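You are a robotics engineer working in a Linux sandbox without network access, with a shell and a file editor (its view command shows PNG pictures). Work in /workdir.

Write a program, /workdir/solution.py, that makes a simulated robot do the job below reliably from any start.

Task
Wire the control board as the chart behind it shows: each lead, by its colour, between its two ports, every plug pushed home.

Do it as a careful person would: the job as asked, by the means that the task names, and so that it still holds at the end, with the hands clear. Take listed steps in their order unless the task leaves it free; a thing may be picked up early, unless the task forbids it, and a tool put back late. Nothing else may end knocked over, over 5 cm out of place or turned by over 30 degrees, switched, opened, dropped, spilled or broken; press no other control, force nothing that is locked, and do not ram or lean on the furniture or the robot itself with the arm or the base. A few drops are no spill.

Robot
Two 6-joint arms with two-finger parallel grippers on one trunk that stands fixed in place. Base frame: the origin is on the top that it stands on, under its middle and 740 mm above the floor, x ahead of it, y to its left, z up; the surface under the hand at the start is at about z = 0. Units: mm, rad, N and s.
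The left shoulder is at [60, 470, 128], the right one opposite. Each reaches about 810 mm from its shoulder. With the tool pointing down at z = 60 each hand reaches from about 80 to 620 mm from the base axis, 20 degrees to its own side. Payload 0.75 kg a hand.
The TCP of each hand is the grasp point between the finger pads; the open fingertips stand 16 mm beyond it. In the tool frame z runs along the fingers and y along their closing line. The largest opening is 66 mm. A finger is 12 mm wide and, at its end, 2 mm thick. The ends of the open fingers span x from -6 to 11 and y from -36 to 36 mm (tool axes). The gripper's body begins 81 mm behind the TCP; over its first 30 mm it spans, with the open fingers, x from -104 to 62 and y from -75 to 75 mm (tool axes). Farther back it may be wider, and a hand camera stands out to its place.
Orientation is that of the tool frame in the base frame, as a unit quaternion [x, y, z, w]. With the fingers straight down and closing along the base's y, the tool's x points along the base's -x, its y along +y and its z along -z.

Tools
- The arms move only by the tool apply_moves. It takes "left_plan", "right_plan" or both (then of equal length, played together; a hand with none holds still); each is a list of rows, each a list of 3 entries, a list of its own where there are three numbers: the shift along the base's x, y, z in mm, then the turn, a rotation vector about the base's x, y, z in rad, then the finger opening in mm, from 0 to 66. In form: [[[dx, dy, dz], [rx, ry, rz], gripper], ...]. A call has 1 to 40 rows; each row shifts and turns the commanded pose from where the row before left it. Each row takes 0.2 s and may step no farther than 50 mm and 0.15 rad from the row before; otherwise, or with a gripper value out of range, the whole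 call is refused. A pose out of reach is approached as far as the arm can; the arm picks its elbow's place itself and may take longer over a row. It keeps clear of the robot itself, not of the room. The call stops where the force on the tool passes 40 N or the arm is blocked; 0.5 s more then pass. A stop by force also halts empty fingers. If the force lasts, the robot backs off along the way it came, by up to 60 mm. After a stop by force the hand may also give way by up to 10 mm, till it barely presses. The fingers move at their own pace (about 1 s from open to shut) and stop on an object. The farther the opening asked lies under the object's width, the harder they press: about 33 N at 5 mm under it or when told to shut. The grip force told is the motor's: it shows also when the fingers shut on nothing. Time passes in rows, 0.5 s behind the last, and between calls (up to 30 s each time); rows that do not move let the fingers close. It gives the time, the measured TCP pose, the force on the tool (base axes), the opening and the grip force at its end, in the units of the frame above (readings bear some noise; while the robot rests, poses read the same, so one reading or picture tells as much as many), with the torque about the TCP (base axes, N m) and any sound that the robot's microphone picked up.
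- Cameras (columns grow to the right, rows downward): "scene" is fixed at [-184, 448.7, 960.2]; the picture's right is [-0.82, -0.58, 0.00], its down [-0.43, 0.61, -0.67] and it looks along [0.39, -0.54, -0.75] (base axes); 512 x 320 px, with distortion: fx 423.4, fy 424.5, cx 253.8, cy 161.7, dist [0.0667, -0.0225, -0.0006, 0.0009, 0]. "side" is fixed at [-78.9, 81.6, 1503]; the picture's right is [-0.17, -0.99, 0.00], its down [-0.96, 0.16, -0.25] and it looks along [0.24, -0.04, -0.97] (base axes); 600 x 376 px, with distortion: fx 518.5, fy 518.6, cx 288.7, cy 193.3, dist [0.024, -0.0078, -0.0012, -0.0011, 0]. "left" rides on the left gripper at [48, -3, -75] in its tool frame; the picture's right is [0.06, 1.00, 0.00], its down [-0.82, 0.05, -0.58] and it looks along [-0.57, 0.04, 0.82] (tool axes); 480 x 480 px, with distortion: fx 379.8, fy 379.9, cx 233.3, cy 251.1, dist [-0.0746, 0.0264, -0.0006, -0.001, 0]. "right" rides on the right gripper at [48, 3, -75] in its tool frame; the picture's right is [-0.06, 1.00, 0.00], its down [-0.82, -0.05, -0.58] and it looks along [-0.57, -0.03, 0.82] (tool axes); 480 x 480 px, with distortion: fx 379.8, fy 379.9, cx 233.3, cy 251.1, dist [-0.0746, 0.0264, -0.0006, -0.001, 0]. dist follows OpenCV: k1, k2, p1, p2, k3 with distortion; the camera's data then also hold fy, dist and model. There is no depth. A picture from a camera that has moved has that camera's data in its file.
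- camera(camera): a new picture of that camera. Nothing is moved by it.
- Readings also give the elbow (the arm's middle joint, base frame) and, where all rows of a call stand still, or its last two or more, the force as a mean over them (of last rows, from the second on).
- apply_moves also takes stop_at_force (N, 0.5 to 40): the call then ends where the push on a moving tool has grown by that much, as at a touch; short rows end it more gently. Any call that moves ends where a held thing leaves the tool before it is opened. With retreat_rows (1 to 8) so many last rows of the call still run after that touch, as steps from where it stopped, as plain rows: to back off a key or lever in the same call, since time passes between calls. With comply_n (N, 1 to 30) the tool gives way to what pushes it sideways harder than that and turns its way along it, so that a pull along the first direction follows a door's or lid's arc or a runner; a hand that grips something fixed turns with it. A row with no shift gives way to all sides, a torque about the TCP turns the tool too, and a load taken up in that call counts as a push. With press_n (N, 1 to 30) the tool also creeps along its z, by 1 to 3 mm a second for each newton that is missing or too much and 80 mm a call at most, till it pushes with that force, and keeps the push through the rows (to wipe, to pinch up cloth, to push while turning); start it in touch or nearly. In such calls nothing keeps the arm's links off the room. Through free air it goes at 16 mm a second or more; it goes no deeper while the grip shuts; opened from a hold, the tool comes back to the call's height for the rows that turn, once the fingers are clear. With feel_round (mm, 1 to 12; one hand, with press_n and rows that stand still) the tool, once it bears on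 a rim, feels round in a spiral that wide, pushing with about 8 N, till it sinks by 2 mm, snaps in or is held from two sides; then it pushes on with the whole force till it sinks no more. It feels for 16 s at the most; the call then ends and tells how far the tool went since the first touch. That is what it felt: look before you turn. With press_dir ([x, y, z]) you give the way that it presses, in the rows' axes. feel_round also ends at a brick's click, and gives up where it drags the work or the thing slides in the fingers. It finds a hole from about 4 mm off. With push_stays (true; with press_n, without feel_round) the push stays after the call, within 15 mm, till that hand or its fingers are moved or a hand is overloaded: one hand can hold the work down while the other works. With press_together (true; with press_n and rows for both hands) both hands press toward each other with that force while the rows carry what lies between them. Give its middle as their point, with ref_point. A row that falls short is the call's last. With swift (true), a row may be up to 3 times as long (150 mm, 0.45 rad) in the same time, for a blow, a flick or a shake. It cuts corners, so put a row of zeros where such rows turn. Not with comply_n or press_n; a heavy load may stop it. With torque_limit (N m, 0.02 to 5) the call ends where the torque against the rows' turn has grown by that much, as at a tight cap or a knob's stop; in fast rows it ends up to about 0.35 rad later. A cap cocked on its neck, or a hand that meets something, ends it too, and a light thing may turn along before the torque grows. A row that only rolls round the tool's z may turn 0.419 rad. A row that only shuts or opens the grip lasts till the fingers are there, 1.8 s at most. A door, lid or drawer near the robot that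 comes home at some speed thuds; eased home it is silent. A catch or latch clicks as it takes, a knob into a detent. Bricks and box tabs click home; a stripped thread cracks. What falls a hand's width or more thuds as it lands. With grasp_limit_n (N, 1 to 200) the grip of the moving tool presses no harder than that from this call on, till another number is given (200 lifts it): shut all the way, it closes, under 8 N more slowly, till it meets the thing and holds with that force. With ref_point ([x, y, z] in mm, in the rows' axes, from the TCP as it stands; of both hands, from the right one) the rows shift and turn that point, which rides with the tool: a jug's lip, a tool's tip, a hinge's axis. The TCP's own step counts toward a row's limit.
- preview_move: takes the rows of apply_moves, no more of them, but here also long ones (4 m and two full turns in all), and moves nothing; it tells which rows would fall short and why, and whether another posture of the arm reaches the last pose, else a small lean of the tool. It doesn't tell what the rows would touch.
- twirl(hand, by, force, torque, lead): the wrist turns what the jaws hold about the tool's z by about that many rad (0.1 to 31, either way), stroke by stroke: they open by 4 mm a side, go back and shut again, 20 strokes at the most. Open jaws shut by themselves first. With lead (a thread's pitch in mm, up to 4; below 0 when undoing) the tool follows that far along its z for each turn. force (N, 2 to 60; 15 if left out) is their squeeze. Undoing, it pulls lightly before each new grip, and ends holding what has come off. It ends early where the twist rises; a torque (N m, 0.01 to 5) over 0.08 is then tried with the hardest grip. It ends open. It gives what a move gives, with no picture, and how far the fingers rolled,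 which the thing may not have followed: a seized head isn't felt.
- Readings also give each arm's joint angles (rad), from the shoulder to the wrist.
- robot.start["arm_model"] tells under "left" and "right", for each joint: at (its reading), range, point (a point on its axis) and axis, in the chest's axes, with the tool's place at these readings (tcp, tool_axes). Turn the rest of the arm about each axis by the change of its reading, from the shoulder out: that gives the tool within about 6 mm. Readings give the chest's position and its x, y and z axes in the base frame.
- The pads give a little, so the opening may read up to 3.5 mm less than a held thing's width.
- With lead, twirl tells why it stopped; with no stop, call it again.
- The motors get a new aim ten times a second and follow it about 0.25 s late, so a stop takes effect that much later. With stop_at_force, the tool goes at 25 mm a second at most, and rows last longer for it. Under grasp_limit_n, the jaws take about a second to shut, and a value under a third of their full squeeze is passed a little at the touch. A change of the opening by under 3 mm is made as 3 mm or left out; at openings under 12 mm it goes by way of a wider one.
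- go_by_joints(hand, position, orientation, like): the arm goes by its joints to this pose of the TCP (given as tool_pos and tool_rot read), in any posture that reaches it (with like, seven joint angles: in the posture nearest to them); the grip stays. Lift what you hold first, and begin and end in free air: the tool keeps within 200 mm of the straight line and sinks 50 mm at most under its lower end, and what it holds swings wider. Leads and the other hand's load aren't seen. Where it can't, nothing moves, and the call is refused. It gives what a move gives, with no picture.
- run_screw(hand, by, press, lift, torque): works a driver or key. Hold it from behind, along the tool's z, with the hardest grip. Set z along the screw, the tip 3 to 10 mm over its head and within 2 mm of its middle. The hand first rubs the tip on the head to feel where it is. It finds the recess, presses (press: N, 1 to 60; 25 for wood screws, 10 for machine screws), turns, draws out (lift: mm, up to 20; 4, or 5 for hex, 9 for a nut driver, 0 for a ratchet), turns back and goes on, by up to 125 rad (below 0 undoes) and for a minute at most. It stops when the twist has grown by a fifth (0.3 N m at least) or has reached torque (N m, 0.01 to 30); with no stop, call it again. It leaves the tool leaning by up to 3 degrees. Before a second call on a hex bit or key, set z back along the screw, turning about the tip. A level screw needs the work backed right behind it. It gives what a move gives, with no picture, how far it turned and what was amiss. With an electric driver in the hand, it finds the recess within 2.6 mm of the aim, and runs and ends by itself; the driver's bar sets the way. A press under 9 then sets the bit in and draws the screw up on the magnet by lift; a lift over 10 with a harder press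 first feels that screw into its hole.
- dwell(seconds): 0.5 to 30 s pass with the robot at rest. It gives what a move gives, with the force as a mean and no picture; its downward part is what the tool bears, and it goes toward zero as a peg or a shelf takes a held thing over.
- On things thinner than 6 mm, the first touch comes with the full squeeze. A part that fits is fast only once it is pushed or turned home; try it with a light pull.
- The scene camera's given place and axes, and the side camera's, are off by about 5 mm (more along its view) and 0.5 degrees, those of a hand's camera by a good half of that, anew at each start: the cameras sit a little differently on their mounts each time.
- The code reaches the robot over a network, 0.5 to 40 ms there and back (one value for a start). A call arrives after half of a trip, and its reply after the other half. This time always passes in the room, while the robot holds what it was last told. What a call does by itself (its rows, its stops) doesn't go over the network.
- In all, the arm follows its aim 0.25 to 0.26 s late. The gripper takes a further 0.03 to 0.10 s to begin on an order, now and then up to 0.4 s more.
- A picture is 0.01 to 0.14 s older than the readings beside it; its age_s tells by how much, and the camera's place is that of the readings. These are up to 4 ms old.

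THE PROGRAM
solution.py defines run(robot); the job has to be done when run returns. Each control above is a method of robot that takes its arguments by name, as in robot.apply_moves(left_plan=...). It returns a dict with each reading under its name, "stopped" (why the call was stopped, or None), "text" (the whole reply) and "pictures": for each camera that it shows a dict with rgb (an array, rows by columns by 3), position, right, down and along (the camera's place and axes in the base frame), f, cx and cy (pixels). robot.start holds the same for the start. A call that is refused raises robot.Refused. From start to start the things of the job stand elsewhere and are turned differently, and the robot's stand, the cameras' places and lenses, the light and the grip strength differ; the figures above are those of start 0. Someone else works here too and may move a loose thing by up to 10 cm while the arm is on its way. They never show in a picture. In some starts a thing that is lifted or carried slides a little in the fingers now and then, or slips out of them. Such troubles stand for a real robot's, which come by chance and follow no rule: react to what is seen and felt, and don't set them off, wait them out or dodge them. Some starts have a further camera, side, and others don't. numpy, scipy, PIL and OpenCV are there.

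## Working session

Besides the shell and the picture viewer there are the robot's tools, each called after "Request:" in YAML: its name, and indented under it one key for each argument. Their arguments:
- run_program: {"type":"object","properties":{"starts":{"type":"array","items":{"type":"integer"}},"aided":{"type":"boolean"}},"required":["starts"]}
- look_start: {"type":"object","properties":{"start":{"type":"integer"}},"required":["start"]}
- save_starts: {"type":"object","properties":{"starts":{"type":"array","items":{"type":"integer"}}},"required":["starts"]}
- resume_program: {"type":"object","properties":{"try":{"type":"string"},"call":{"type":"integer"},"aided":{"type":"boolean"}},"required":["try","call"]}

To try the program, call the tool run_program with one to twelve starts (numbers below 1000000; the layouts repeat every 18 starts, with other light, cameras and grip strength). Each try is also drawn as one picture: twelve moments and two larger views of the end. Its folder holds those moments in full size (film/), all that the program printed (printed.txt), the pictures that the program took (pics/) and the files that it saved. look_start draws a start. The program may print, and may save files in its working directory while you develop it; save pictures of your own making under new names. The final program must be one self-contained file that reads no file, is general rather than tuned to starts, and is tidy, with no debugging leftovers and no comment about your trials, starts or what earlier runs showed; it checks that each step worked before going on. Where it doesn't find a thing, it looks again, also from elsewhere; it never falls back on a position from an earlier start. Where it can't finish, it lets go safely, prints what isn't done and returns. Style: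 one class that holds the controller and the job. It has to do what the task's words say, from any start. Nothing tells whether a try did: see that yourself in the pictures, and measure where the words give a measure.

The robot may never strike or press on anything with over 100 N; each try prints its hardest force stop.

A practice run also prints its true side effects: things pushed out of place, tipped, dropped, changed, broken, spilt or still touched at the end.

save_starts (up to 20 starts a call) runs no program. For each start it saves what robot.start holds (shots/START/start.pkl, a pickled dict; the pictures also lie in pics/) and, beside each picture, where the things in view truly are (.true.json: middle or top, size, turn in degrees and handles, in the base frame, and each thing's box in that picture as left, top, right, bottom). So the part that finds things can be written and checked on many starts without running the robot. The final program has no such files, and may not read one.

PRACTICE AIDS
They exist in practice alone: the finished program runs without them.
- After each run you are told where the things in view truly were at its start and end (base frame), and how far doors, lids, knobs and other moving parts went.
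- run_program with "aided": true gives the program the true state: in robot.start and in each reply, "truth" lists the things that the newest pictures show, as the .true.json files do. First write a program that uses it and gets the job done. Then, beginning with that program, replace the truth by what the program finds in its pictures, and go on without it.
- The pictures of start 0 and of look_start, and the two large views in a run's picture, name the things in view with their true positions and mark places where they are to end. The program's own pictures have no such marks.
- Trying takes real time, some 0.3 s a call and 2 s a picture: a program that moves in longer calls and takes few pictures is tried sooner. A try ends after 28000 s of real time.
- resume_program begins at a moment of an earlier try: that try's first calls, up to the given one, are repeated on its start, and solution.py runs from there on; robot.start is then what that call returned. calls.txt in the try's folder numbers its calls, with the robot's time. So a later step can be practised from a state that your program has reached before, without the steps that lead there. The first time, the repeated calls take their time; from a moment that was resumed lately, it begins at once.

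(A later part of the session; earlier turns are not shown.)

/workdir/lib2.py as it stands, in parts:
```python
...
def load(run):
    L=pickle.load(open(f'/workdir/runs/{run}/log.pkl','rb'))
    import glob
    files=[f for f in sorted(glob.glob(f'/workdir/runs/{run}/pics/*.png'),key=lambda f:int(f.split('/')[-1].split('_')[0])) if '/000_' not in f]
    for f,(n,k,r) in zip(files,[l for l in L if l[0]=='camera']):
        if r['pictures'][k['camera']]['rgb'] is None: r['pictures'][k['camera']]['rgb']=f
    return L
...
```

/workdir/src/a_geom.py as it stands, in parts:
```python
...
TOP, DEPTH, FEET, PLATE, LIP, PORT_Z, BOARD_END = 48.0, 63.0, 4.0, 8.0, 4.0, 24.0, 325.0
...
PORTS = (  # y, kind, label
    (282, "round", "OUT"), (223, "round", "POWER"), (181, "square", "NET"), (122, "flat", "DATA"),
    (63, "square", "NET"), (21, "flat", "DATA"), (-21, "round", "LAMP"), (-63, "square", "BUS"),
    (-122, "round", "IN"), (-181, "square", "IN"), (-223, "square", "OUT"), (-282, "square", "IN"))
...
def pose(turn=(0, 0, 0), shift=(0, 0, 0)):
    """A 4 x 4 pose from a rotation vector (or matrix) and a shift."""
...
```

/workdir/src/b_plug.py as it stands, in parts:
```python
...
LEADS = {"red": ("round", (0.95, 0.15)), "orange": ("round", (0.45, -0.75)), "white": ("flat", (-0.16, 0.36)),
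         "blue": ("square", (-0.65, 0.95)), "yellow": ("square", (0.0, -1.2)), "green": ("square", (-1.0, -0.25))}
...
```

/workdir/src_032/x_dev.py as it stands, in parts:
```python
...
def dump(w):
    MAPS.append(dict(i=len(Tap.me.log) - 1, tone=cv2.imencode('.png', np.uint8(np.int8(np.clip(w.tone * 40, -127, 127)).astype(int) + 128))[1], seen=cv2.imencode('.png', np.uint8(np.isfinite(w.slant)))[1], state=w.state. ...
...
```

Request:
run_program:
  starts: [200,202,204,206,208,210,211,213,1008,1011,1017,1022]

```text
start 200: the program ran to its end; ended at 926 s after 635 calls; force stops 0; side effects: none; picture: runs/033_start200/film.png
truly, at the start (base frame, mm): red lead middle [302.0, 133.0, 3.0]; red plug middle [303.0, 264.0, 6.0], turned -1.0 degrees; red plug middle [301.0, 3.0, 6.0], turned 179.0 degrees; blue lead middle [183.0, 108.0, 3.0]; blue plug middle [181.0, 241.0, 7.0], turned 1.0 degrees; blue plug middle [186.0, -24.0, 7.0], turned -179.0 degrees; white lead middle [350.0, 191.0, 3.0]; white plug middle [343.0, 321.0, 6.0], turned 3.0 degrees; white plug middle [357.0, 60.0, 6.0], turned -177.0 degrees; orange lead middle [358.0, -277.0, 3.0]; orange plug middle [347.0, -146.0, 6.0], turned 5.0 degrees; orange plug middle [368.0, -407.0, 6.0], turned -175.0 degrees; yellow lead middle [180.0, -196.0, 3.0]; yellow plug middle [131.0, -73.0, 7.0], turned 22.0 degrees; yellow plug middle [229.0, -319.0, 7.0], turned -158.0 degrees; green lead middle [305.0, -264.0, 3.0]
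truly, at the end (base frame, mm): red lead middle [334.0, 200.0, 16.0]; red plug middle [406.0, 242.0, 24.0], turned -89.0 degrees; red plug middle [406.0, 183.0, 24.0], turned -89.0 degrees; blue lead middle [338.0, 75.0, 18.0]; blue plug middle [407.0, 141.0, 24.0], turned -90.0 degrees; blue plug middle [407.0, 23.0, 24.0], turned -90.0 degrees; white lead middle [336.0, 24.0, 15.0]; white plug middle [405.0, 82.0, 24.0], turned -90.0 degrees; white plug middle [405.0, -19.0, 24.0], turned -90.0 degrees; orange lead middle [337.0, -123.0, 16.0]; orange plug middle [406.0, -61.0, 24.0], turned -89.0 degrees; orange plug middle [406.0, -162.0, 24.0], turned -89.0 degrees; yellow lead middle [338.0, -169.0, 19.0]; yellow plug middle [407.0, -103.0, 24.0], turned -91.0 degrees; yellow plug middle [407.0, -221.0, 24.0], turned -90.0 degrees; green lead middle [333.0, -301.0, 15.0]
All leads are wired.

start 202: the program ran to its end; ended at 977 s after 663 calls; force stops 0; side effects: none; picture: runs/033_start202/film.png
truly, at the start (base frame, mm): red lead middle [353.0, 40.0, 3.0]; red plug middle [324.0, 167.0, 7.0], turned 14.0 degrees; red plug middle [382.0, -88.0, 6.0], turned -167.0 degrees; blue lead middle [192.0, 68.0, 3.0]; blue plug middle [190.0, 200.0, 7.0], turned 1.0 degrees; blue plug middle [193.0, -65.0, 7.0], turned -179.0 degrees; white lead middle [343.0, 155.0, 3.0]; white plug middle [356.0, 285.0, 6.0], turned -6.0 degrees; white plug middle [329.0, 25.0, 6.0], turned 174.0 degrees; orange lead middle [325.0, -224.0, 3.0]; orange plug middle [326.0, -93.0, 6.0], turned -1.0 degrees; orange plug middle [323.0, -355.0, 6.0], turned 179.0 degrees; yellow lead middle [152.0, -124.0, 3.0]; yellow plug middle [136.0, 8.0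, 7.0], turned 7.0 degrees; yellow plug middle [167.0, -255.0, 7.0], turned -173.0 degrees; green lead middle [261.0, -172.0, 3.0]
truly, at the end (base frame, mm): red lead middle [334.0, 201.0, 18.0]; red plug middle [405.0, 242.0, 25.0], turned -90.0 degrees; red plug middle [406.0, 183.0, 24.0], turned -90.0 degrees; blue lead middle [338.0, 74.0, 18.0]; blue plug middle [407.0, 141.0, 24.0], turned -90.0 degrees; blue plug middle [407.0, 23.0, 24.0], turned -89.0 degrees; white lead middle [337.0, 22.0, 13.0]; white plug middle [405.0, 82.0, 24.0], turned -90.0 degrees; white plug middle [405.0, -19.0, 24.0], turned -88.0 degrees; orange lead middle [336.0, -119.0, 15.0]; orange plug middle [406.0, -61.0, 24.0], turned -91.0 degrees; orange plug middle [406.0, -162.0, 24.0], turned -89.0 degrees; yellow lead middle [338.0, -169.0, 18.0]; yellow plug middle [408.0, -103.0, 24.0], turned -90.0 degrees; yellow plug middle [408.0, -221.0, 24.0], turned -90.0 degrees; green lead middle [332.0, -301.0, 17.0]
All leads are wired.

start 204: the program ran to its end; ended at 897 s after 651 calls; force stops 0; side effects: none; picture: runs/033_start204/film.png
truly, at the start (base frame, mm): red lead middle [291.0, 22.0, 3.0]; red plug middle [302.0, 152.0, 6.0], turned -5.0 degrees; red plug middle [279.0, -108.0, 6.0], turned 175.0 degrees; blue lead middle [245.0, 45.0, 3.0]; blue plug middle [255.0, 177.0, 7.0], turned -4.0 degrees; blue plug middle [235.0, -87.0, 7.0], turned 176.0 degrees; white lead middle [332.0, 12.0, 3.0]; white plug middle [335.0, 142.0, 6.0], turned -1.0 degrees; white plug middle [329.0, -119.0, 6.0], turned 179.0 degrees; orange lead middle [372.0, -378.0, 3.0]; orange plug middle [348.0, -250.0, 6.0], turned 10.0 degrees; orange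 plug middle [394.0, -507.0, 6.0], turned -170.0 degrees; yellow lead middle [257.0, -339.0, 3.0]; yellow plug middle [255.0, -206.0, 7.0], turned 1.0 degrees; yellow plug middle [258.0, -471.0, 7.0], turned -179.0 degrees; green lead middle [327.0, -340.0, 3.0]
truly, at the end (base frame, mm): red lead middle [335.0, 99.0, 13.0]; red plug middle [406.0, 142.0, 24.0], turned -90.0 degrees; red plug middle [406.0, 82.0, 23.0], turned -88.0 degrees; blue lead middle [338.0, -25.0, 18.0]; blue plug middle [407.0, 41.0, 24.0], turned -90.0 degrees; blue plug middle [407.0, -77.0, 24.0], turned -91.0 degrees; white lead middle [336.0, -76.0, 15.0]; white plug middle [405.0, -18.0, 24.0], turned -90.0 degrees; white plug middle [406.0, -119.0, 24.0], turned -90.0 degrees; orange lead middle [337.0, -223.0, 14.0]; orange plug middle [405.0, -161.0, 23.0], turned -91.0 degrees; orange plug middle [405.0, -262.0, 24.0], turned -91.0 degrees; yellow lead middle [338.0, -269.0, 17.0]; yellow plug middle [407.0, -203.0, 24.0], turned -90.0 degrees; yellow plug middle [407.0, -321.0, 24.0], turned -90.0 degrees; green lead middle [332.0, -399.0, 15.0]
All leads are wired.

start 206: the program ran to its end; ended at 952 s after 654 calls; force stops 0; side effects: none; picture: runs/033_start206/film.png
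truly, at the start (base frame, mm): red lead middle [290.0, 135.0, 3.0]; red plug middle [287.0, 265.0, 6.0], turned 1.0 degrees; red plug middle [293.0, 4.0, 6.0], turned -179.0 degrees; blue lead middle [174.0, 92.0, 3.0]; blue plug middle [197.0, 222.0, 7.0], turned -10.0 degrees; blue plug middle [150.0, -39.0, 7.0], turned 170.0 degrees; white lead middle [361.0, 187.0, 3.0]; white plug middle [366.0, 317.0, 6.0], turned -2.0 degrees; white plug middle [355.0, 57.0, 6.0], turned 178.0 degrees; orange lead middle [336.0, -160.0, 4.0]; orange plug middle [354.0, -32.0, 6.0], turned -7.0 degrees; orange plug middle [334.0, -286.0, 7.0], turned -172.0 degrees; yellow lead middle [183.0, -199.0, 3.0]; yellow plug middle [237.0, -77.0, 7.0], turned -24.0 degrees; yellow plug middle [129.0, -320.0, 7.0], turned 156.0 degrees; green lead middle [309.0, -249.0, 4.0]
truly, at the end (base frame, mm): red lead middle [334.0, 200.0, 18.0]; red plug middle [406.0, 242.0, 24.0], turned -89.0 degrees; red plug middle [406.0, 183.0, 24.0], turned -89.0 degrees; blue lead middle [338.0, 74.0, 18.0]; blue plug middle [407.0, 141.0, 24.0], turned -89.0 degrees; blue plug middle [407.0, 23.0, 24.0], turned -89.0 degrees; white lead middle [335.0, 25.0, 16.0]; white plug middle [405.0, 82.0, 24.0], turned -90.0 degrees; white plug middle [405.0, -19.0, 24.0], turned -90.0 degrees; orange lead middle [339.0, -127.0, 17.0]; orange plug middle [406.0, -62.0, 24.0], turned -88.0 degrees; orange plug middle [405.0, -162.0, 25.0], turned -89.0 degrees; yellow lead middle [338.0, -169.0, 18.0]; yellow plug middle [408.0, -103.0, 24.0], turned -90.0 degrees; yellow plug middle [408.0, -221.0, 24.0], turned -90.0 degrees; green lead middle [332.0, -293.0, 13.0]
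All leads are wired.

start 208: the program ran to its end; ended at 953 s after 676 calls; force stops 0; side effects: none; picture: runs/033_start208/film.png
truly, at the start (base frame, mm): red lead middle [360.0, 182.0, 4.0]; red plug middle [350.0, 314.0, 6.0], turned 8.0 degrees; red plug middle [387.0, 55.0, 6.0], turned -173.0 degrees; blue lead middle [155.0, 58.0, 3.0]; blue plug middle [109.0, 181.0, 7.0], turned 18.0 degrees; blue plug middle [191.0, -71.0, 7.0], turned -162.0 degrees; white lead middle [372.0, 76.0, 3.0]; white plug middle [365.0, 206.0, 6.0], turned 3.0 degrees; white plug middle [378.0, -55.0, 6.0], turned -177.0 degrees; orange lead middle [314.0, -142.0, 3.0]; orange plug middle [285.0, -14.0, 6.0], turned 13.0 degrees; orange plug middle [343.0, -269.0, 6.0], turned -167.0 degrees; yellow lead middle [199.0, -90.0, 5.0]; yellow plug middle [146.0, 30.0, 7.0], turned 22.0 degrees; yellow plug middle [244.0, -216.0, 7.0], turned -158.0 degrees; green lead middle [281.0, -215.0, 3.0]
truly, at the end (base frame, mm): red lead middle [335.0, 201.0, 13.0]; red plug middle [406.0, 242.0, 24.0], turned -90.0 degrees; red plug middle [406.0, 183.0, 24.0], turned -89.0 degrees; blue lead middle [337.0, 75.0, 17.0]; blue plug middle [407.0, 141.0, 24.0], turned -89.0 degrees; blue plug middle [407.0, 23.0, 24.0], turned -90.0 degrees; white lead middle [335.0, 25.0, 15.0]; white plug middle [405.0, 82.0, 24.0], turned -89.0 degrees; white plug middle [405.0, -19.0, 24.0], turned -90.0 degrees; orange lead middle [336.0, -119.0, 15.0]; orange plug middle [405.0, -61.0, 23.0], turned -92.0 degrees; orange plug middle [406.0, -162.0, 24.0], turned -91.0 degrees; yellow lead middle [338.0, -169.0, 19.0]; yellow plug middle [407.0, -103.0,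 24.0], turned -90.0 degrees; yellow plug middle [407.0, -221.0, 24.0], turned -90.0 degrees; green lead middle [332.0, -301.0, 17.0]
All leads are wired.

start 210: the program ran to its end; ended at 899 s after 623 calls; force stops 0; side effects: none; picture: runs/033_start210/film.png
truly, at the start (base frame, mm): red lead middle [282.0, 147.0, 3.0]; red plug middle [284.0, 278.0, 6.0], turned -1.0 degrees; red plug middle [279.0, 16.0, 6.0], turned 179.0 degrees; blue lead middle [151.0, 44.0, 3.0]; blue plug middle [124.0, 173.0, 7.0], turned 12.0 degrees; blue plug middle [178.0, -86.0, 7.0], turned -168.0 degrees; white lead middle [362.0, 155.0, 3.0]; white plug middle [336.0, 283.0, 6.0], turned 11.0 degrees; white plug middle [387.0, 27.0, 6.0], turned -169.0 degrees; orange lead middle [363.0, -238.0, 3.0]; orange plug middle [333.0, -111.0, 6.0], turned 13.0 degrees; orange plug middle [392.0, -365.0, 6.0], turned -167.0 degrees; yellow lead middle [162.0, -113.0, 9.0]; yellow plug middle [174.0, 18.0, 7.0], turned -6.0 degrees; yellow plug middle [149.0, -245.0, 7.0], turned 174.0 degrees; green lead middle [224.0, -183.0, 3.0]
truly, at the end (base frame, mm): red lead middle [334.0, 201.0, 16.0]; red plug middle [406.0, 242.0, 24.0], turned -90.0 degrees; red plug middle [406.0, 183.0, 24.0], turned -89.0 degrees; blue lead middle [338.0, 75.0, 17.0]; blue plug middle [407.0, 141.0, 24.0], turned -90.0 degrees; blue plug middle [407.0, 23.0, 24.0], turned -90.0 degrees; white lead middle [336.0, 23.0, 15.0]; white plug middle [405.0, 82.0, 24.0], turned -90.0 degrees; white plug middle [405.0, -19.0, 24.0], turned -90.0 degrees; orange lead middle [337.0, -119.0, 15.0]; orange plug middle [406.0, -60.0, 24.0], turned -91.0 degrees; orange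 plug middle [406.0, -162.0, 24.0], turned -90.0 degrees; yellow lead middle [338.0, -168.0, 23.0]; yellow plug middle [408.0, -103.0, 24.0], turned -90.0 degrees; yellow plug middle [408.0, -221.0, 24.0], turned -90.0 degrees; green lead middle [332.0, -300.0, 17.0]
All leads are wired.

start 211: the program ran to its end; ended at 895 s after 608 calls; force stops 0; side effects: none; picture: runs/033_start211/film.png
truly, at the start (base frame, mm): red lead middle [281.0, 115.0, 3.0]; red plug middle [278.0, 246.0, 6.0], turned 1.0 degrees; red plug middle [285.0, -15.0, 6.0], turned -179.0 degrees; blue lead middle [169.0, 101.0, 3.0]; blue plug middle [187.0, 232.0, 7.0], turned -8.0 degrees; blue plug middle [151.0, -31.0, 7.0], turned 172.0 degrees; white lead middle [334.0, 118.0, 3.0]; white plug middle [340.0, 249.0, 6.0], turned -3.0 degrees; white plug middle [328.0, -12.0, 6.0], turned 177.0 degrees; orange lead middle [390.0, -177.0, 3.0]; orange plug middle [386.0, -46.0, 6.0], turned 2.0 degrees; orange plug middle [394.0, -308.0, 6.0], turned -178.0 degrees; yellow lead middle [198.0, -236.0, 3.0]; yellow plug middle [155.0, -110.0, 7.0], turned 19.0 degrees; yellow plug middle [241.0, -361.0, 7.0], turned -161.0 degrees; green lead middle [324.0, -235.0, 3.0]
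truly, at the end (base frame, mm): red lead middle [334.0, 200.0, 16.0]; red plug middle [406.0, 242.0, 24.0], turned -89.0 degrees; red plug middle [406.0, 183.0, 24.0], turned -89.0 degrees; blue lead middle [338.0, 74.0, 17.0]; blue plug middle [407.0, 141.0, 24.0], turned -89.0 degrees; blue plug middle [408.0, 23.0, 24.0], turned -90.0 degrees; white lead middle [336.0, 24.0, 15.0]; white plug middle [406.0, 82.0, 24.0], turned -90.0 degrees; white plug middle [405.0, -19.0, 24.0], turned -90.0 degrees; orange lead middle [336.0, -119.0, 15.0]; orange plug middle [406.0, -61.0, 23.0], turned -91.0 degrees; orange plug middle [406.0, -162.0, 24.0], turned -91.0 degrees; yellow lead middle [338.0, -169.0, 19.0]; yellow plug middle [407.0, -103.0, 24.0], turned -90.0 degrees; yellow plug middle [407.0, -221.0, 24.0], turned -90.0 degrees; green lead middle [332.0, -300.0, 16.0]
All leads are wired.

start 213: the program ran to its end; ended at 910 s after 624 calls; force stops 0; side effects: none; picture: runs/033_start213/film.png
truly, at the start (base frame, mm): red lead middle [288.0, 153.0, 3.0]; red plug middle [288.0, 284.0, 6.0], turned 0.0 degrees; red plug middle [288.0, 22.0, 6.0], turned 180.0 degrees; blue lead middle [172.0, 105.0, 3.0]; blue plug middle [169.0, 236.0, 7.0], turned 0.0 degrees; blue plug middle [167.0, -29.0, 7.0], turned 180.0 degrees; white lead middle [334.0, 126.0, 3.0]; white plug middle [327.0, 256.0, 6.0], turned 3.0 degrees; white plug middle [342.0, -4.0, 6.0], turned -177.0 degrees; orange lead middle [350.0, -211.0, 3.0]; orange plug middle [374.0, -82.0, 6.0], turned -11.0 degrees; orange plug middle [326.0, -339.0, 6.0], turned 169.0 degrees; yellow lead middle [166.0, -81.0, 9.0]; yellow plug middle [153.0, 50.0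, 7.0], turned 6.0 degrees; yellow plug middle [179.0, -214.0, 7.0], turned -174.0 degrees; green lead middle [291.0, -235.0, 3.0]
truly, at the end (base frame, mm): red lead middle [334.0, 201.0, 16.0]; red plug middle [406.0, 242.0, 24.0], turned -90.0 degrees; red plug middle [406.0, 183.0, 24.0], turned -88.0 degrees; blue lead middle [338.0, 75.0, 19.0]; blue plug middle [407.0, 141.0, 24.0], turned -90.0 degrees; blue plug middle [407.0, 23.0, 24.0], turned -89.0 degrees; white lead middle [336.0, 23.0, 16.0]; white plug middle [405.0, 82.0, 23.0], turned -90.0 degrees; white plug middle [405.0, -19.0, 24.0], turned -90.0 degrees; orange lead middle [336.0, -120.0, 18.0]; orange plug middle [406.0, -61.0, 24.0], turned -90.0 degrees; orange plug middle [406.0, -162.0, 24.0], turned -91.0 degrees; yellow lead middle [337.0, -167.0, 24.0]; yellow plug middle [408.0, -103.0, 24.0], turned -90.0 degrees; yellow plug middle [407.0, -221.0, 24.0], turned -91.0 degrees; green lead middle [331.0, -294.0, 14.0]
All leads are wired.

start 1008: the program ran to its end; ended at 900 s after 623 calls; force stops 0; side effects: none; picture: runs/033_start1008/film.png
truly, at the start (base frame, mm): red lead middle [329.0, -38.0, 3.0]; red plug middle [325.0, 93.0, 6.0], turned 2.0 degrees; red plug middle [333.0, -168.0, 6.0], turned -178.0 degrees; blue lead middle [178.0, -41.0, 3.0]; blue plug middle [159.0, 90.0, 7.0], turned 8.0 degrees; blue plug middle [197.0, -172.0, 7.0], turned -172.0 degrees; white lead middle [378.0, -72.0, 3.0]; white plug middle [366.0, 58.0, 6.0], turned 5.0 degrees; white plug middle [389.0, -202.0, 6.0], turned -175.0 degrees; orange lead middle [346.0, -389.0, 3.0]; orange plug middle [346.0, -259.0, 6.0], turned 0.0 degrees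; orange plug middle [345.0, -520.0, 6.0], turned 180.0 degrees; yellow lead middle [248.0, -290.0, 3.0]; yellow plug middle [250.0, -158.0, 7.0], turned -1.0 degrees; yellow plug middle [246.0, -423.0, 7.0], turned 179.0 degrees; green lead middle [305.0, -408.0, 3.0]
truly, at the end (base frame, mm): red lead middle [334.0, 50.0, 15.0]; red plug middle [406.0, 92.0, 24.0], turned -89.0 degrees; red plug middle [406.0, 33.0, 24.0], turned -88.0 degrees; blue lead middle [338.0, -75.0, 17.0]; blue plug middle [407.0, -9.0, 24.0], turned -90.0 degrees; blue plug middle [408.0, -127.0, 24.0], turned -90.0 degrees; white lead middle [336.0, -127.0, 16.0]; white plug middle [406.0, -68.0, 24.0], turned -90.0 degrees; white plug middle [405.0, -169.0, 24.0], turned -90.0 degrees; orange lead middle [336.0, -268.0, 14.0]; orange plug middle [406.0, -211.0, 24.0], turned -90.0 degrees; orange plug middle [406.0, -312.0, 24.0], turned -90.0 degrees; yellow lead middle [338.0, -319.0, 18.0]; yellow plug middle [406.0, -253.0, 24.0], turned -91.0 degrees; yellow plug middle [408.0, -371.0, 24.0], turned -90.0 degrees; green lead middle [332.0, -451.0, 16.0]
All leads are wired.

start 1011: the program ran to its end; ended at 1133 s after 723 calls; force stops 0; side effects: none; picture: runs/033_start1011/film.png
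truly, at the start (base frame, mm): red lead middle [330.0, 20.0, 3.0]; red plug middle [380.0, 141.0, 6.0], turned -22.0 degrees; red plug middle [281.0, -101.0, 6.0], turned 158.0 degrees; blue lead middle [161.0, -51.0, 3.0]; blue plug middle [138.0, 79.0, 7.0], turned 10.0 degrees; blue plug middle [185.0, -182.0, 7.0], turned -170.0 degrees; white lead middle [363.0, 85.0, 4.0]; white plug middle [354.0, 217.0, 6.0], turned 7.0 degrees; white plug middle [384.0, -43.0, 6.0], turned -173.0 degrees; orange lead middle [361.0, -260.0, 3.0]; orange plug middle [362.0, -130.0, 6.0], turned 0.0 degrees; orange plug middle [360.0, -391.0, 6.0], turned 180.0 degrees; yellow lead middle [322.0, -302.0, 3.0]; yellow plug middle [321.0, -170.0, 7.0], turned 0.0 degrees; yellow plug middle [323.0, -435.0, 7.0], turned -180.0 degrees; green lead middle [373.0, -389.0, 3.0]
truly, at the end (base frame, mm): red lead middle [334.0, 101.0, 14.0]; red plug middle [405.0, 142.0, 24.0], turned -90.0 degrees; red plug middle [406.0, 83.0, 24.0], turned -89.0 degrees; blue lead middle [338.0, -25.0, 18.0]; blue plug middle [407.0, 41.0, 24.0], turned -90.0 degrees; blue plug middle [408.0, -77.0, 24.0], turned -90.0 degrees; white lead middle [335.0, -74.0, 16.0]; white plug middle [405.0, -18.0, 24.0], turned -90.0 degrees; white plug middle [405.0, -119.0, 23.0], turned -90.0 degrees; orange lead middle [336.0, -217.0, 14.0]; orange plug middle [405.0, -161.0, 23.0], turned -91.0 degrees; orange plug middle [406.0, -262.0, 24.0], turned -89.0 degrees; yellow lead middle [338.0, -268.0, 17.0]; yellow plug middle [407.0, -203.0, 24.0], turned -91.0 degrees; yellow plug middle [407.0, -321.0, 24.0], turned -91.0 degrees; green lead middle [332.0, -400.0, 15.0]
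All leads are wired.

start 1017: the program ran to its end; ended at 1110 s after 707 calls; force stops 0; side effects: none; picture: runs/033_start1017/film.png
truly, at the start (base frame, mm): red lead middle [250.0, 166.0, 3.0]; red plug middle [239.0, 296.0, 6.0], turned 5.0 degrees; red plug middle [261.0, 36.0, 6.0], turned -175.0 degrees; blue lead middle [153.0, 130.0, 3.0]; blue plug middle [161.0, 262.0, 7.0], turned -3.0 degrees; blue plug middle [145.0, -2.0, 7.0], turned 177.0 degrees; white lead middle [335.0, 182.0, 3.0]; white plug middle [334.0, 312.0, 6.0], turned 1.0 degrees; white plug middle [337.0, 51.0, 6.0], turned -179.0 degrees; orange lead middle [294.0, -190.0, 3.0]; orange plug middle [305.0, -61.0, 6.0], turned -2.0 degrees; orange plug middle [286.0, -319.0, 6.0], turned -179.0 degrees; yellow lead middle [185.0, -165.0, 3.0]; yellow plug middle [185.0, -32.0, 7.0], turned 0.0 degrees; yellow plug middle [185.0, -297.0, 7.0], turned -180.0 degrees; green lead middle [297.0, -217.0, 5.0]
truly, at the end (base frame, mm): red lead middle [284.0, 250.0, 15.0]; red plug middle [356.0, 292.0, 24.0], turned -89.0 degrees; red plug middle [356.0, 233.0, 24.0], turned -88.0 degrees; blue lead middle [288.0, 124.0, 18.0]; blue plug middle [357.0, 191.0, 24.0], turned -90.0 degrees; blue plug middle [357.0, 73.0, 24.0], turned -89.0 degrees; white lead middle [286.0, 76.0, 15.0]; white plug middle [355.0, 132.0, 24.0], turned -90.0 degrees; white plug middle [355.0, 31.0, 24.0], turned -90.0 degrees; orange lead middle [286.0, -69.0, 14.0]; orange plug middle [356.0, -11.0, 23.0], turned -91.0 degrees; orange plug middle [356.0, -111.0, 24.0], turned -91.0 degrees; yellow lead middle [288.0, -120.0, 17.0]; yellow plug middle [357.0, -53.0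, 24.0], turned -89.0 degrees; yellow plug middle [358.0, -171.0, 24.0], turned -90.0 degrees; green lead middle [286.0, -238.0, 20.0]
All leads are wired.

start 1022: the program ran to its end; ended at 1033 s after 730 calls; force stops 0; side effects: none; picture: runs/033_start1022/film.png
truly, at the start (base frame, mm): red lead middle [294.0, 162.0, 3.0]; red plug middle [287.0, 293.0, 6.0], turned 3.0 degrees; red plug middle [300.0, 32.0, 6.0], turned -177.0 degrees; blue lead middle [164.0, 82.0, 3.0]; blue plug middle [167.0, 215.0, 7.0], turned -2.0 degrees; blue plug middle [160.0, -50.0, 7.0], turned 178.0 degrees; white lead middle [348.0, 147.0, 3.0]; white plug middle [357.0, 277.0, 6.0], turned -4.0 degrees; white plug middle [339.0, 17.0, 6.0], turned 176.0 degrees; orange lead middle [394.0, -266.0, 3.0]; orange plug middle [391.0, -135.0, 6.0], turned 1.0 degrees; orange plug middle [396.0, -396.0, 6.0], turned -179.0 degrees; yellow lead middle [196.0, -229.0, 3.0]; yellow plug middle [211.0, -98.0, 7.0], turned -7.0 degrees; yellow plug middle [180.0, -361.0, 7.0], turned 173.0 degrees; green lead middle [295.0, -247.0, 3.0]
truly, at the end (base frame, mm): red lead middle [334.0, 201.0, 16.0]; red plug middle [406.0, 242.0, 24.0], turned -90.0 degrees; red plug middle [406.0, 183.0, 24.0], turned -89.0 degrees; blue lead middle [338.0, 74.0, 18.0]; blue plug middle [407.0, 141.0, 24.0], turned -89.0 degrees; blue plug middle [407.0, 23.0, 24.0], turned -89.0 degrees; white lead middle [336.0, 25.0, 15.0]; white plug middle [405.0, 82.0, 24.0], turned -90.0 degrees; white plug middle [406.0, -19.0, 24.0], turned -90.0 degrees; orange lead middle [336.0, -119.0, 17.0]; orange plug middle [406.0, -60.0, 24.0], turned -91.0 degrees; orange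 plug middle [406.0, -162.0, 24.0], turned -90.0 degrees; yellow lead middle [338.0, -169.0, 18.0]; yellow plug middle [408.0, -103.0, 24.0], turned -90.0 degrees; yellow plug middle [408.0, -221.0, 24.0], turned -90.0 degrees; green lead middle [332.0, -298.0, 15.0]
All leads are wired.
```

```bash
cd /workdir && cp solution.py final_033.py && cp -r src src_033 && ls runs/033_start1008 runs/033_start1008/film && ls runs/033_start1008/pics | wc -l && ls runs/033_start1008/pics | tail -30 | tr '\n' ' ' && head -5 runs/033_start1008/calls.txt | cut -c1-200 && grep -n -i -E 'snap|pop|heard' runs/033_start1008/calls.txt | cut -c1-160 | head -20
```

```text
runs/033_start1008:
calls.txt
film
film.png
pics
printed.txt
solution.py

runs/033_start1008/film:
00_0s.png
01_40s.png
02_63s.png
03_106s.png
04_156s.png
05_226s.png
06_287s.png
07_400s.png
08_551s.png
09_721s.png
10_803s.png
11_900s.png
356
620_right.json 620_right.png 623_right.json 623_right.png 636_right.json 636_right.png 640_left.json 640_left.png 643_left.json 643_left.png 647_right.json 647_right.png 650_right.json 650_right.png 653_right.json 653_right.png 656_right.json 656_right.png 659_right.json 659_right.png 662_right.json 662_right.png 665_right.json 665_right.png 669_right.json 669_right.png 672_right.json 672_right.png 675_right.json 675_right.png 1 1.8 s apply_moves
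2 3.3 s apply_moves
3 6.3 s apply_moves
4 6.3 s camera
5 8.7 s apply_moves
```

View /workdir/runs/033_start1008/film.png

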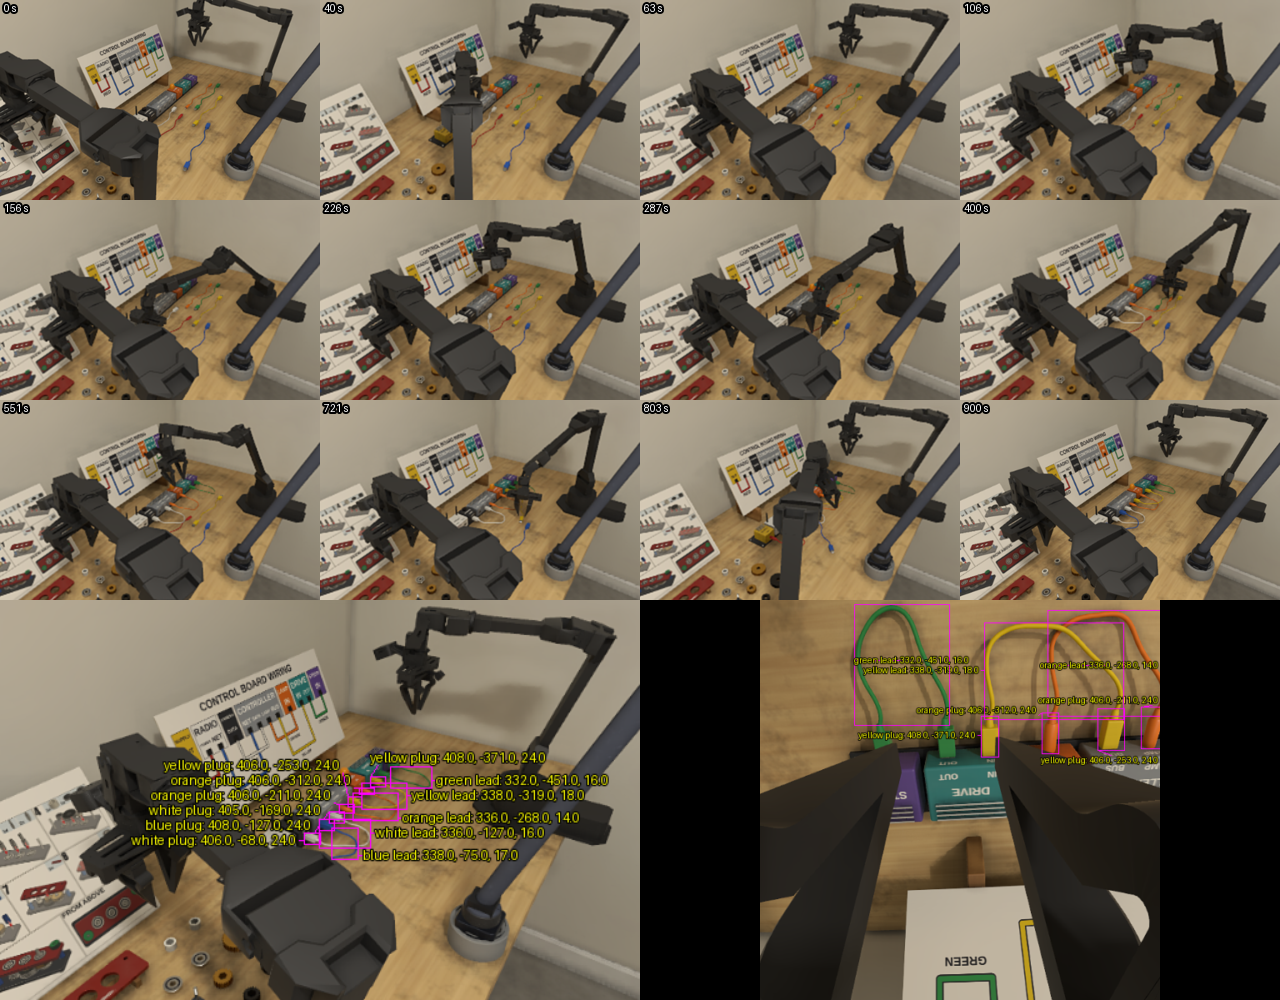

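```bash
cd /workdir && tail -70 runs/033_start1008/calls.txt | tr '\n' ';' | cut -c1-1500; python - <<'EOF'
import cv2, numpy as np
ims=[cv2.imread(f'/workdir/runs/033_start1008/pics/{n}_right.png') for n in (662,669)]
cv2.imwrite('/workdir/v/a.png', np.hstack([cv2.resize(i[60:330,130:360],None,fx=3,fy=3,interpolation=cv2.INTER_CUBIC) for i in ims]))
EOF
```

```text
554 811.1 s camera;555 813.9 s apply_moves;556 813.9 s camera;557 821.2 s apply_moves;558 821.2 s camera;559 823.4 s apply_moves;560 823.4 s camera;561 824.6 s apply_moves;562 825.6 s apply_moves;563 825.6 s camera;564 826.6 s apply_moves;565 827.8 s apply_moves;566 827.8 s camera;567 833.7 s apply_moves;568 834.8 s apply_moves;569 834.8 s camera;570 835.9 s apply_moves;571 836.8 s apply_moves;572 836.8 s camera;573 837.8 s apply_moves;574 838.8 s apply_moves;575 839.9 s apply_moves;576 841.0 s apply_moves;577 842.1 s apply_moves;578 843.2 s apply_moves;579 844.4 s apply_moves;580 845.1 s apply_moves;581 846.0 s apply_moves;582 846.9 s apply_moves;583 848.5 s apply_moves;584 848.5 s camera;585 852.7 s apply_moves;586 856.3 s apply_moves;587 858.0 s apply_moves;588 858.0 s camera;589 859.6 s apply_moves;590 861.0 s apply_moves;591 861.0 s camera;592 865.3 s apply_moves;593 869.5 s apply_moves;594 870.8 s apply_moves;595 870.8 s camera;596 872.5 s apply_moves;597 873.9 s apply_moves;598 873.9 s camera;599 875.5 s apply_moves;600 876.9 s apply_moves;601 876.9 s camera;602 878.4 s apply_moves;603 879.7 s apply_moves;604 879.7 s camera;605 881.2 s apply_moves;606 882.5 s apply_moves;607 882.5 s camera;608 884.0 s apply_moves;609 885.4 s apply_moves;610 885.4 s camera;611 887.1 s apply_moves;612 888.4 s apply_moves;613 888.4 s camera;614 890.3 s apply_moves;615 891.6 s apply_moves;616 891.6 s camera;617 893.1 s apply_moves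;618 894.4 s apply_moves;619 894.4 s camera;620 896.1 s appl
```

View /workdir/v/a.png

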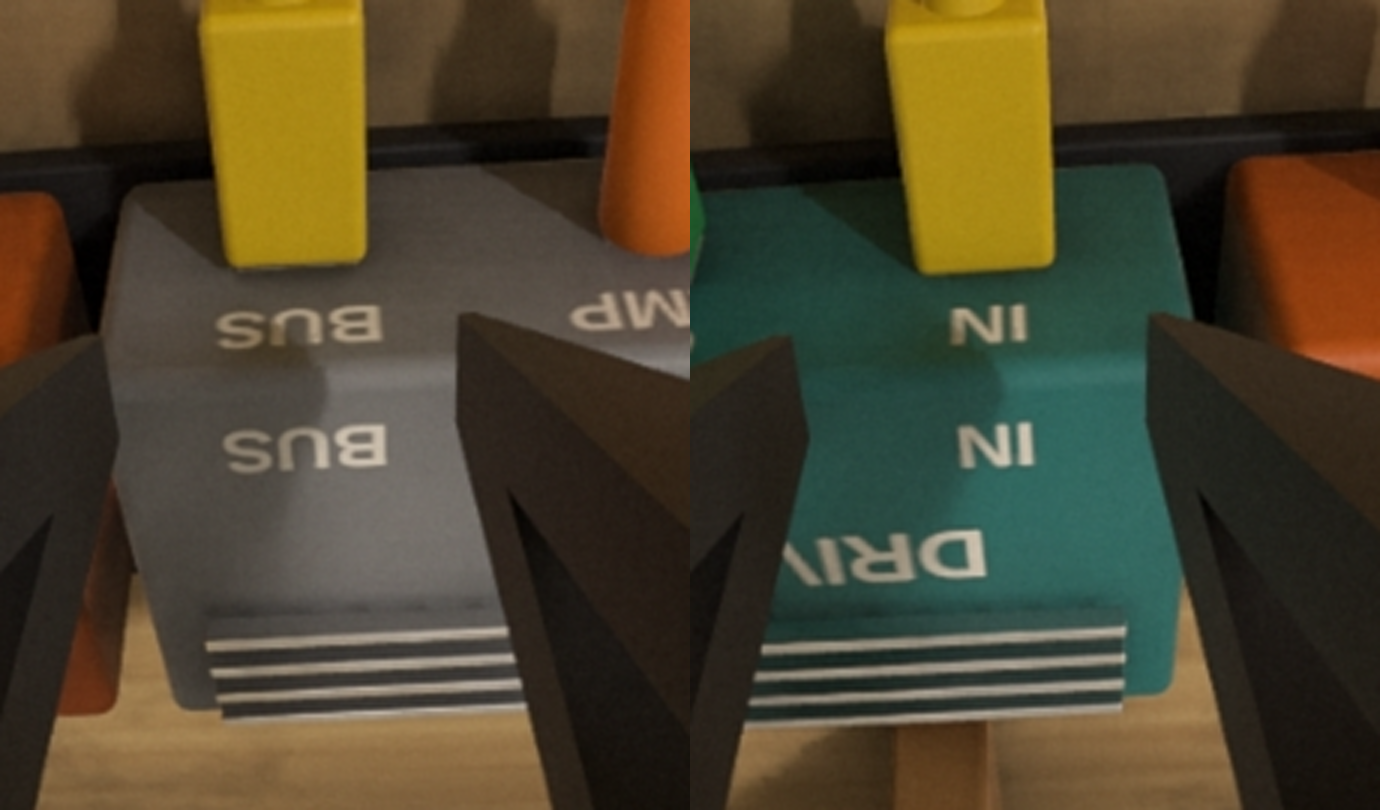

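```bash
cd /workdir && cat lib2.py | head -60; grep -n '#D$' src/e_hand.py | cut -c1-220
```

```text
import pickle,cv2,numpy as np,sys
from lib import tile,zoom
np.set_printoptions(suppress=True,linewidth=220,precision=2)
G={'say':lambda *a:None,'note':lambda **k:None,'dump':lambda w:None}
exec(''.join(open('/workdir/src/'+f).read() for f in ('a_geom.py','b_plug.py','c_ctrl.py','d_look.py','e_hand.py','f_plan.py','g_job.py')),G); globals().update(G)
def find_wood(rgb):
    """The logarithm of the bench's colour in a picture."""
    colours = np.log(rgb[::4, ::4].reshape(-1, 3) + 4.0)
    red, blue = colours[:, 0] - colours[:, 1], colours[:, 2] - colours[:, 1]
    wooden = (np.abs(red - 0.22) < 0.2) & (np.abs(blue + 0.46) < 0.22) & (colours[:, 1] > 4.0)
    return np.median(colours[wooden], 0) if wooden.sum() > 100 else np.log(WOOD)


def degs(z): return np.r_[z[:3], np.degrees(z[3:])]
def load(run):
    L=pickle.load(open(f'/workdir/runs/{run}/log.pkl','rb'))
    import glob
    files=[f for f in sorted(glob.glob(f'/workdir/runs/{run}/pics/*.png'),key=lambda f:int(f.split('/')[-1].split('_')[0])) if '/000_' not in f]
    for f,(n,k,r) in zip(files,[l for l in L if l[0]=='camera']):
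        if r['pictures'][k['camera']]['rgb'] is None: r['pictures'][k['camera']]['rgb']=f
    return L
def dec(p): return dict(p,rgb=cv2.imread(p['rgb'])[...,::-1].copy() if isinstance(p['rgb'],str) else cv2.imdecode(p['rgb'],1))
def viewat(L,i):
    name,kw,r=L[i]; h=kw['camera']; v=dec(r['pictures'][h]); v['hand']=h
    j=i
    while h+'_gripper_width' not in L[j][2]: j-=1
    v['rd']=L[j][2]; v['opening']=v['rd'][h+'_gripper_width']; v['truth']=r.get('truth')
    g=cv2.GaussianBlur(v['rgb'].astype(np.float32),(0,0),.7); v['root']=np.sqrt(g); v['log']=np.log(g+12); v['tone']=(np.log(g+4)-find_wood(v['rgb'])).astype(np.float32)
    return v
def mount0(st,h): return inverse(pose(Rotation.from_quat(st[h+'_tool_rot']).as_matrix(),st[h+'_tool_pos']))@camera_pose(st['pictures'][h])
def overlay(v,T,col,s=4,found=None,half=90):
    o=outline(v,T,LEADS[col][0],2.0); c=np.clip(o[:,3:5].mean(0).astype(int),half,480-half); x0,y0=c-half
    im=zoom(v['rgb'],s,(x0,y0,x0+2*half,y0+2*half))
    for p in o[:,3:5]: cv2.circle(im,tuple(np.int32((p-[x0,y0]+.5)*s)),1,(0,255,255),-1)
    if found is not None:
        for p in found[:,3:5]: cv2.circle(im,tuple(np.int32((p-[x0,y0]+.5)*s)),2,(255,0,255),1)
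    return im
def mapimg(m,x0=-340,x1=60,y0=-470,y1=430):
    B=flat(*m['state'][:4]); xs=np.arange(x1,x0,-1.); ys=np.arange(y1,y0,-1.)
    P=apply(B,np.stack([*np.meshgrid(xs,ys,indexing='ij'),np.zeros((len(xs),len(ys)))],-1))
    px=np.stack([P[...,1]-MAP_Y[0],P[...,0]-MAP_X[0]],-1)
    im=np.clip(np.exp(m['tone'].astype(np.float32))*np.array(WOOD),0,255); im[~np.isfinite(m['slant'])]=0
    return sample(im,px).astype(np.uint8)
def noted(L,i):
    v=viewat(L,i); n=L[i][2].get('note',{}); v.update(n); v['free']=free_of_fingers(v,n['mount'],v['opening']); return v
def show(run,idx,out='v/a.png',cols=4,s=2,half=110,rois=True):
    L=load(run); ims=[]
    for i in idx:
        v=noted(L,i)
        if 'plug' in v and rois: im=overlay(v,v['plug'],v['col'],s,find_outline(v,v['plug'],v['col'],2),half)
        else: im=cv2.resize(v['rgb'],(2*half*s,)*2,interpolation=cv2.INTER_AREA)
        cv2.putText(im,f"{i} {v.get('stage','')}",(3,14),0,.5,(255,255,0)); ims.append(im)
    tile(ims,cols,out)
import gzip
def maps(run):
    M=pickle.load(gzip.open(f'/workdir/runs/{run}/maps.pkl.gz'))
    for m in M:
        if m['tone'].ndim<3: m['tone']=cv2.imdecode(m['tone'],1).astype(int)-128; m['seen']=cv2.imdecode(m['seen'],0)>0
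        m['tone']=m['tone'].astype(np.float32)/40; m['slant']=np.where(m['seen'],.5,np.inf)
    return M
19:        say('   lying', round(share, 2), roll, np.r_[middle[2] - height / 2, np.degrees(np.arcsin(seen[2, :2]))], (inverse(plug) @ seen)[:2, 3]); note(plug=inverse(view["eye"]) @ seen @ pose((roll * DEG, 0, 0)), col=c
40:        say('   held', round(share, 2), degs(offset(inverse(expected) @ seen))); note(plug=seen, col=colour, stage='held')  #D
64:            say('   plugged', port, round(share, 2), degs(offset(inverse(expected) @ seen))); note(plug=seen, col=colour, stage='plugged')  #D
89:                say('   blocked', miss, self.reply[hand + '_force'])  #D
108:        say('   gripped', opening)  #D
130:                say('   tipped', round(way * roll / DEG), x, y, yaw)  #D
197:            say('   crept', 0, at - place)  #D
216:            say('   push', force, at, self.reply[hand + '_force'])  #D
244:            say('   marks', marks)  #D
```

```bash
cd /workdir && cat > t_depth.py <<'EOF'
import pickle, glob, re, numpy as np, sys
from lib2 import *
rows=[]
for d in sorted(glob.glob('runs/03[012]_start*')):
    try: L=pickle.load(open(d+'/log.pkl','rb'))
    except Exception as e: continue
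    txt=open(d+'/out.txt').read()
    for m in re.finditer(r'\[(\d+)\]\s+plugged (\d+) ([\d.]+) \[\s*([-\d.]+)', txt):
        i,port,share,x=int(m[1]),int(m[2]),float(m[3]),float(m[4])
        r=L[i][2]; n=r.get('note',{}); col=n.get('col'); tr=r.get('truth')
        if col=='green' or not tr or 'board' not in n: continue
        S=n['board']@pose(shift=(0,PORTS[port][0],PORT_Z))
        c=[t for t in tr if t['name']==col+' plug']
        if not c: continue
        t=min(c,key=lambda t:np.hypot(*(np.array(t['centre'][:2])-S[:2,3])))
        if abs(t['centre'][1]-S[1,3])>20: continue
        face=420 if t['centre'][0]>380 else 370
        rows.append((d[5:],i,port,col,share,x,t['centre'][0]-face))
pickle.dump(rows,open('v/depth.pkl','wb'))
for kind in ('square','flat','round'):
    a=np.array([(r[5],r[6]) for r in rows if LEADS[r[3]][0]==kind])
    print(kind,len(a),'true',np.percentile(a[:,1],[0,2,5,10,25,50,75,100]),'seen',np.percentile(a[:,0],[0,2,5,10,25,50,75,100]))
    med=np.median(a[:,1])
    for r in rows:
        if LEADS[r[3]][0]==kind and -2.2<r[6]-med<-0.55: print('   ',r[:6],round(r[6]-med,2))
EOF
python t_depth.py
```

```text
square 307 true [-20. -15. -13. -13. -13. -13. -13. -12.] seen [-6.2  -3.05 -0.4  -0.1   0.    0.2   0.4   0.6 ]
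    ('031_start135', 914, 7, 'yellow', 0.75, -2.7) -2.0
    ('031_start135', 920, 7, 'yellow', 1.0, -3.1) -2.0
    ('031_start135', 943, 9, 'yellow', 1.0, -0.8) -1.0
    ('032_start155', 596, 2, 'blue', 1.0, -2.3) -2.0
flat 154 true [-15.   -15.   -15.   -15.   -15.   -15.   -14.25 -14.  ] seen [-0.7  -0.59 -0.33 -0.17  0.1   0.1   0.2   0.5 ]
round 328 true [-21.   -19.46 -15.   -15.   -14.   -14.   -14.   -14.  ] seen [-5.8  -4.65 -0.1   0.1   0.5   0.7   1.    1.8 ]
    ('030_start102', 241, 8, 'orange', 0.55, 0.5) -1.0
    ('030_start102', 592, 8, 'orange', 0.51, 0.7) -1.0
    ('030_start108', 317, 6, 'orange', 1.0, 0.5) -1.0
    ('030_start110', 341, 0, 'red', 1.0, 0.2) -1.0
    ('030_start110', 389, 1, 'red', 0.92, -1.2) -2.0
    ('030_start110', 544, 0, 'red', 1.0, 0.2) -1.0
    ('030_start110', 563, 6, 'orange', 1.0, 0.6) -1.0
    ('030_start117', 494, 8, 'orange', 0.43, 1.8) -1.0
    ('030_start117', 496, 8, 'orange', 0.46, 1.8) -1.0
    ('030_start117', 567, 1, 'red', 0.96, 0.3) -1.0
    ('030_start117', 739, 1, 'red', 0.9, 0.2) -1.0
    ('030_start117', 761, 8, 'orange', 0.43, 1.6) -1.0
    ('030_start117', 763, 8, 'orange', 0.47, 1.2) -1.0
    ('031_start113', 133, 6, 'orange', 1.0, -1.0) -2.0
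    ('031_start113', 381, 0, 'red', 0.98, 0.4) -1.0
    ('031_start113', 426, 1, 'red', 0.94, 0.5) -1.0
    ('031_start113', 643, 0, 'red', 0.94, 0.5) -1.0
    ('031_start113', 646, 1, 'red', 0.92, 0.3) -1.0
    ('031_start114', 85, 8, 'orange', 0.5, 0.1) -1.0
    ('031_start114', 580, 8, 'orange', 0.5, 0.1) -1.0
    ('031_start115', 117, 6, 'orange', 1.0, -0.1) -1.0
    ('031_start115', 478, 1, 'red', 0.87, 1.1) -1.0
    ('031_start115', 655, 1, 'red', 0.88, 0.9) -1.0
    ('031_start115', 671, 6, 'orange', 1.0, -0.1) -1.0
    ('031_start116', 402, 1, 'red', 0.87, 0.2) -1.0
    ('031_start116', 563, 1, 'red', 0.83, -0.0) -1.0
    ('031_start119', 196, 6, 'orange', 0.98, -0.1) -1.0
    ('031_start119', 574, 6, 'orange', 0.94, 0.1) -1.0
    ('031_start122', 154, 6, 'orange', 1.0, 0.1) -1.0
    ('031_start122', 492, 0, 'red', 1.0, 0.4) -1.0
    ('031_start122', 728, 0, 'red', 0.96, 0.3) -1.0
    ('031_start122', 747, 6, 'orange', 1.0, 0.2) -1.0
    ('031_start126', 424, 1, 'red', 0.94, 0.1) -1.0
    ('031_start126', 571, 1, 'red', 0.91, -0.0) -1.0
    ('031_start127', 303, 0, 'red', 1.0, 0.3) -1.0
    ('031_start127', 665, 0, 'red', 1.0, 0.3) -1.0
    ('031_start129', 410, 0, 'red', 0.91, 1.0) -1.0
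    ('031_start129', 539, 0, 'red', 0.94, 0.8) -1.0
    ('031_start135', 467, 8, 'orange', 0.54, 0.5) -1.0
    ('031_start135', 940, 8, 'orange', 0.54, 0.6) -1.0
    ('031_start135', 1177, 8, 'orange', 0.55, 0.5) -1.0
    ('031_start135', 1461, 8, 'orange', 0.54, 0.6) -1.0
    ('032_start144', 347, 0, 'red', 0.92, 0.3) -1.0
    ('032_start144', 553, 0, 'red', 0.92, 0.2) -1.0
    ('032_start147', 449, 0, 'red', 0.9, 0.7) -1.0
    ('032_start147', 592, 0, 'red', 0.92, 0.8) -1.0
    ('032_start147', 611, 6, 'orange', 1.0, 0.1) -1.0
    ('032_start149', 90, 8, 'orange', 0.54, 1.2) -1.0
    ('032_start149', 625, 8, 'orange', 0.51, 1.2) -1.0
    ('032_start151', 149, 8, 'orange', 0.5, 0.7) -1.0
    ('032_start151', 387, 0, 'red', 0.96, 0.1) -1.0
    ('032_start151', 621, 0, 'red', 0.98, 0.1) -1.0
    ('032_start151', 646, 8, 'orange', 0.51, 0.8) -1.0
    ('032_start153', 423, 1, 'red', 0.79, 0.5) -1.0
    ('032_start153', 569, 1, 'red', 0.81, 0.2) -1.0
    ('032_start155', 230, 6, 'orange', 1.0, 0.0) -1.0
    ('032_start155', 334, 0, 'red', 1.0, 0.6) -1.0
    ('032_start155', 368, 1, 'red', 1.0, 0.7) -1.0
    ('032_start155', 645, 0, 'red', 0.98, 0.8) -1.0
    ('032_start155', 648, 1, 'red', 1.0, 0.7) -1.0
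    ('032_start155', 664, 6, 'orange', 1.0, 0.1) -1.0
    ('032_start158', 424, 0, 'red', 0.98, 0.3) -1.0
    ('032_start158', 654, 0, 'red', 0.96, 0.4) -1.0
    ('032_start160', 208, 0, 'red', 0.94, 0.0) -1.0
    ('032_start160', 596, 0, 'red', 0.94, 0.2) -1.0
```

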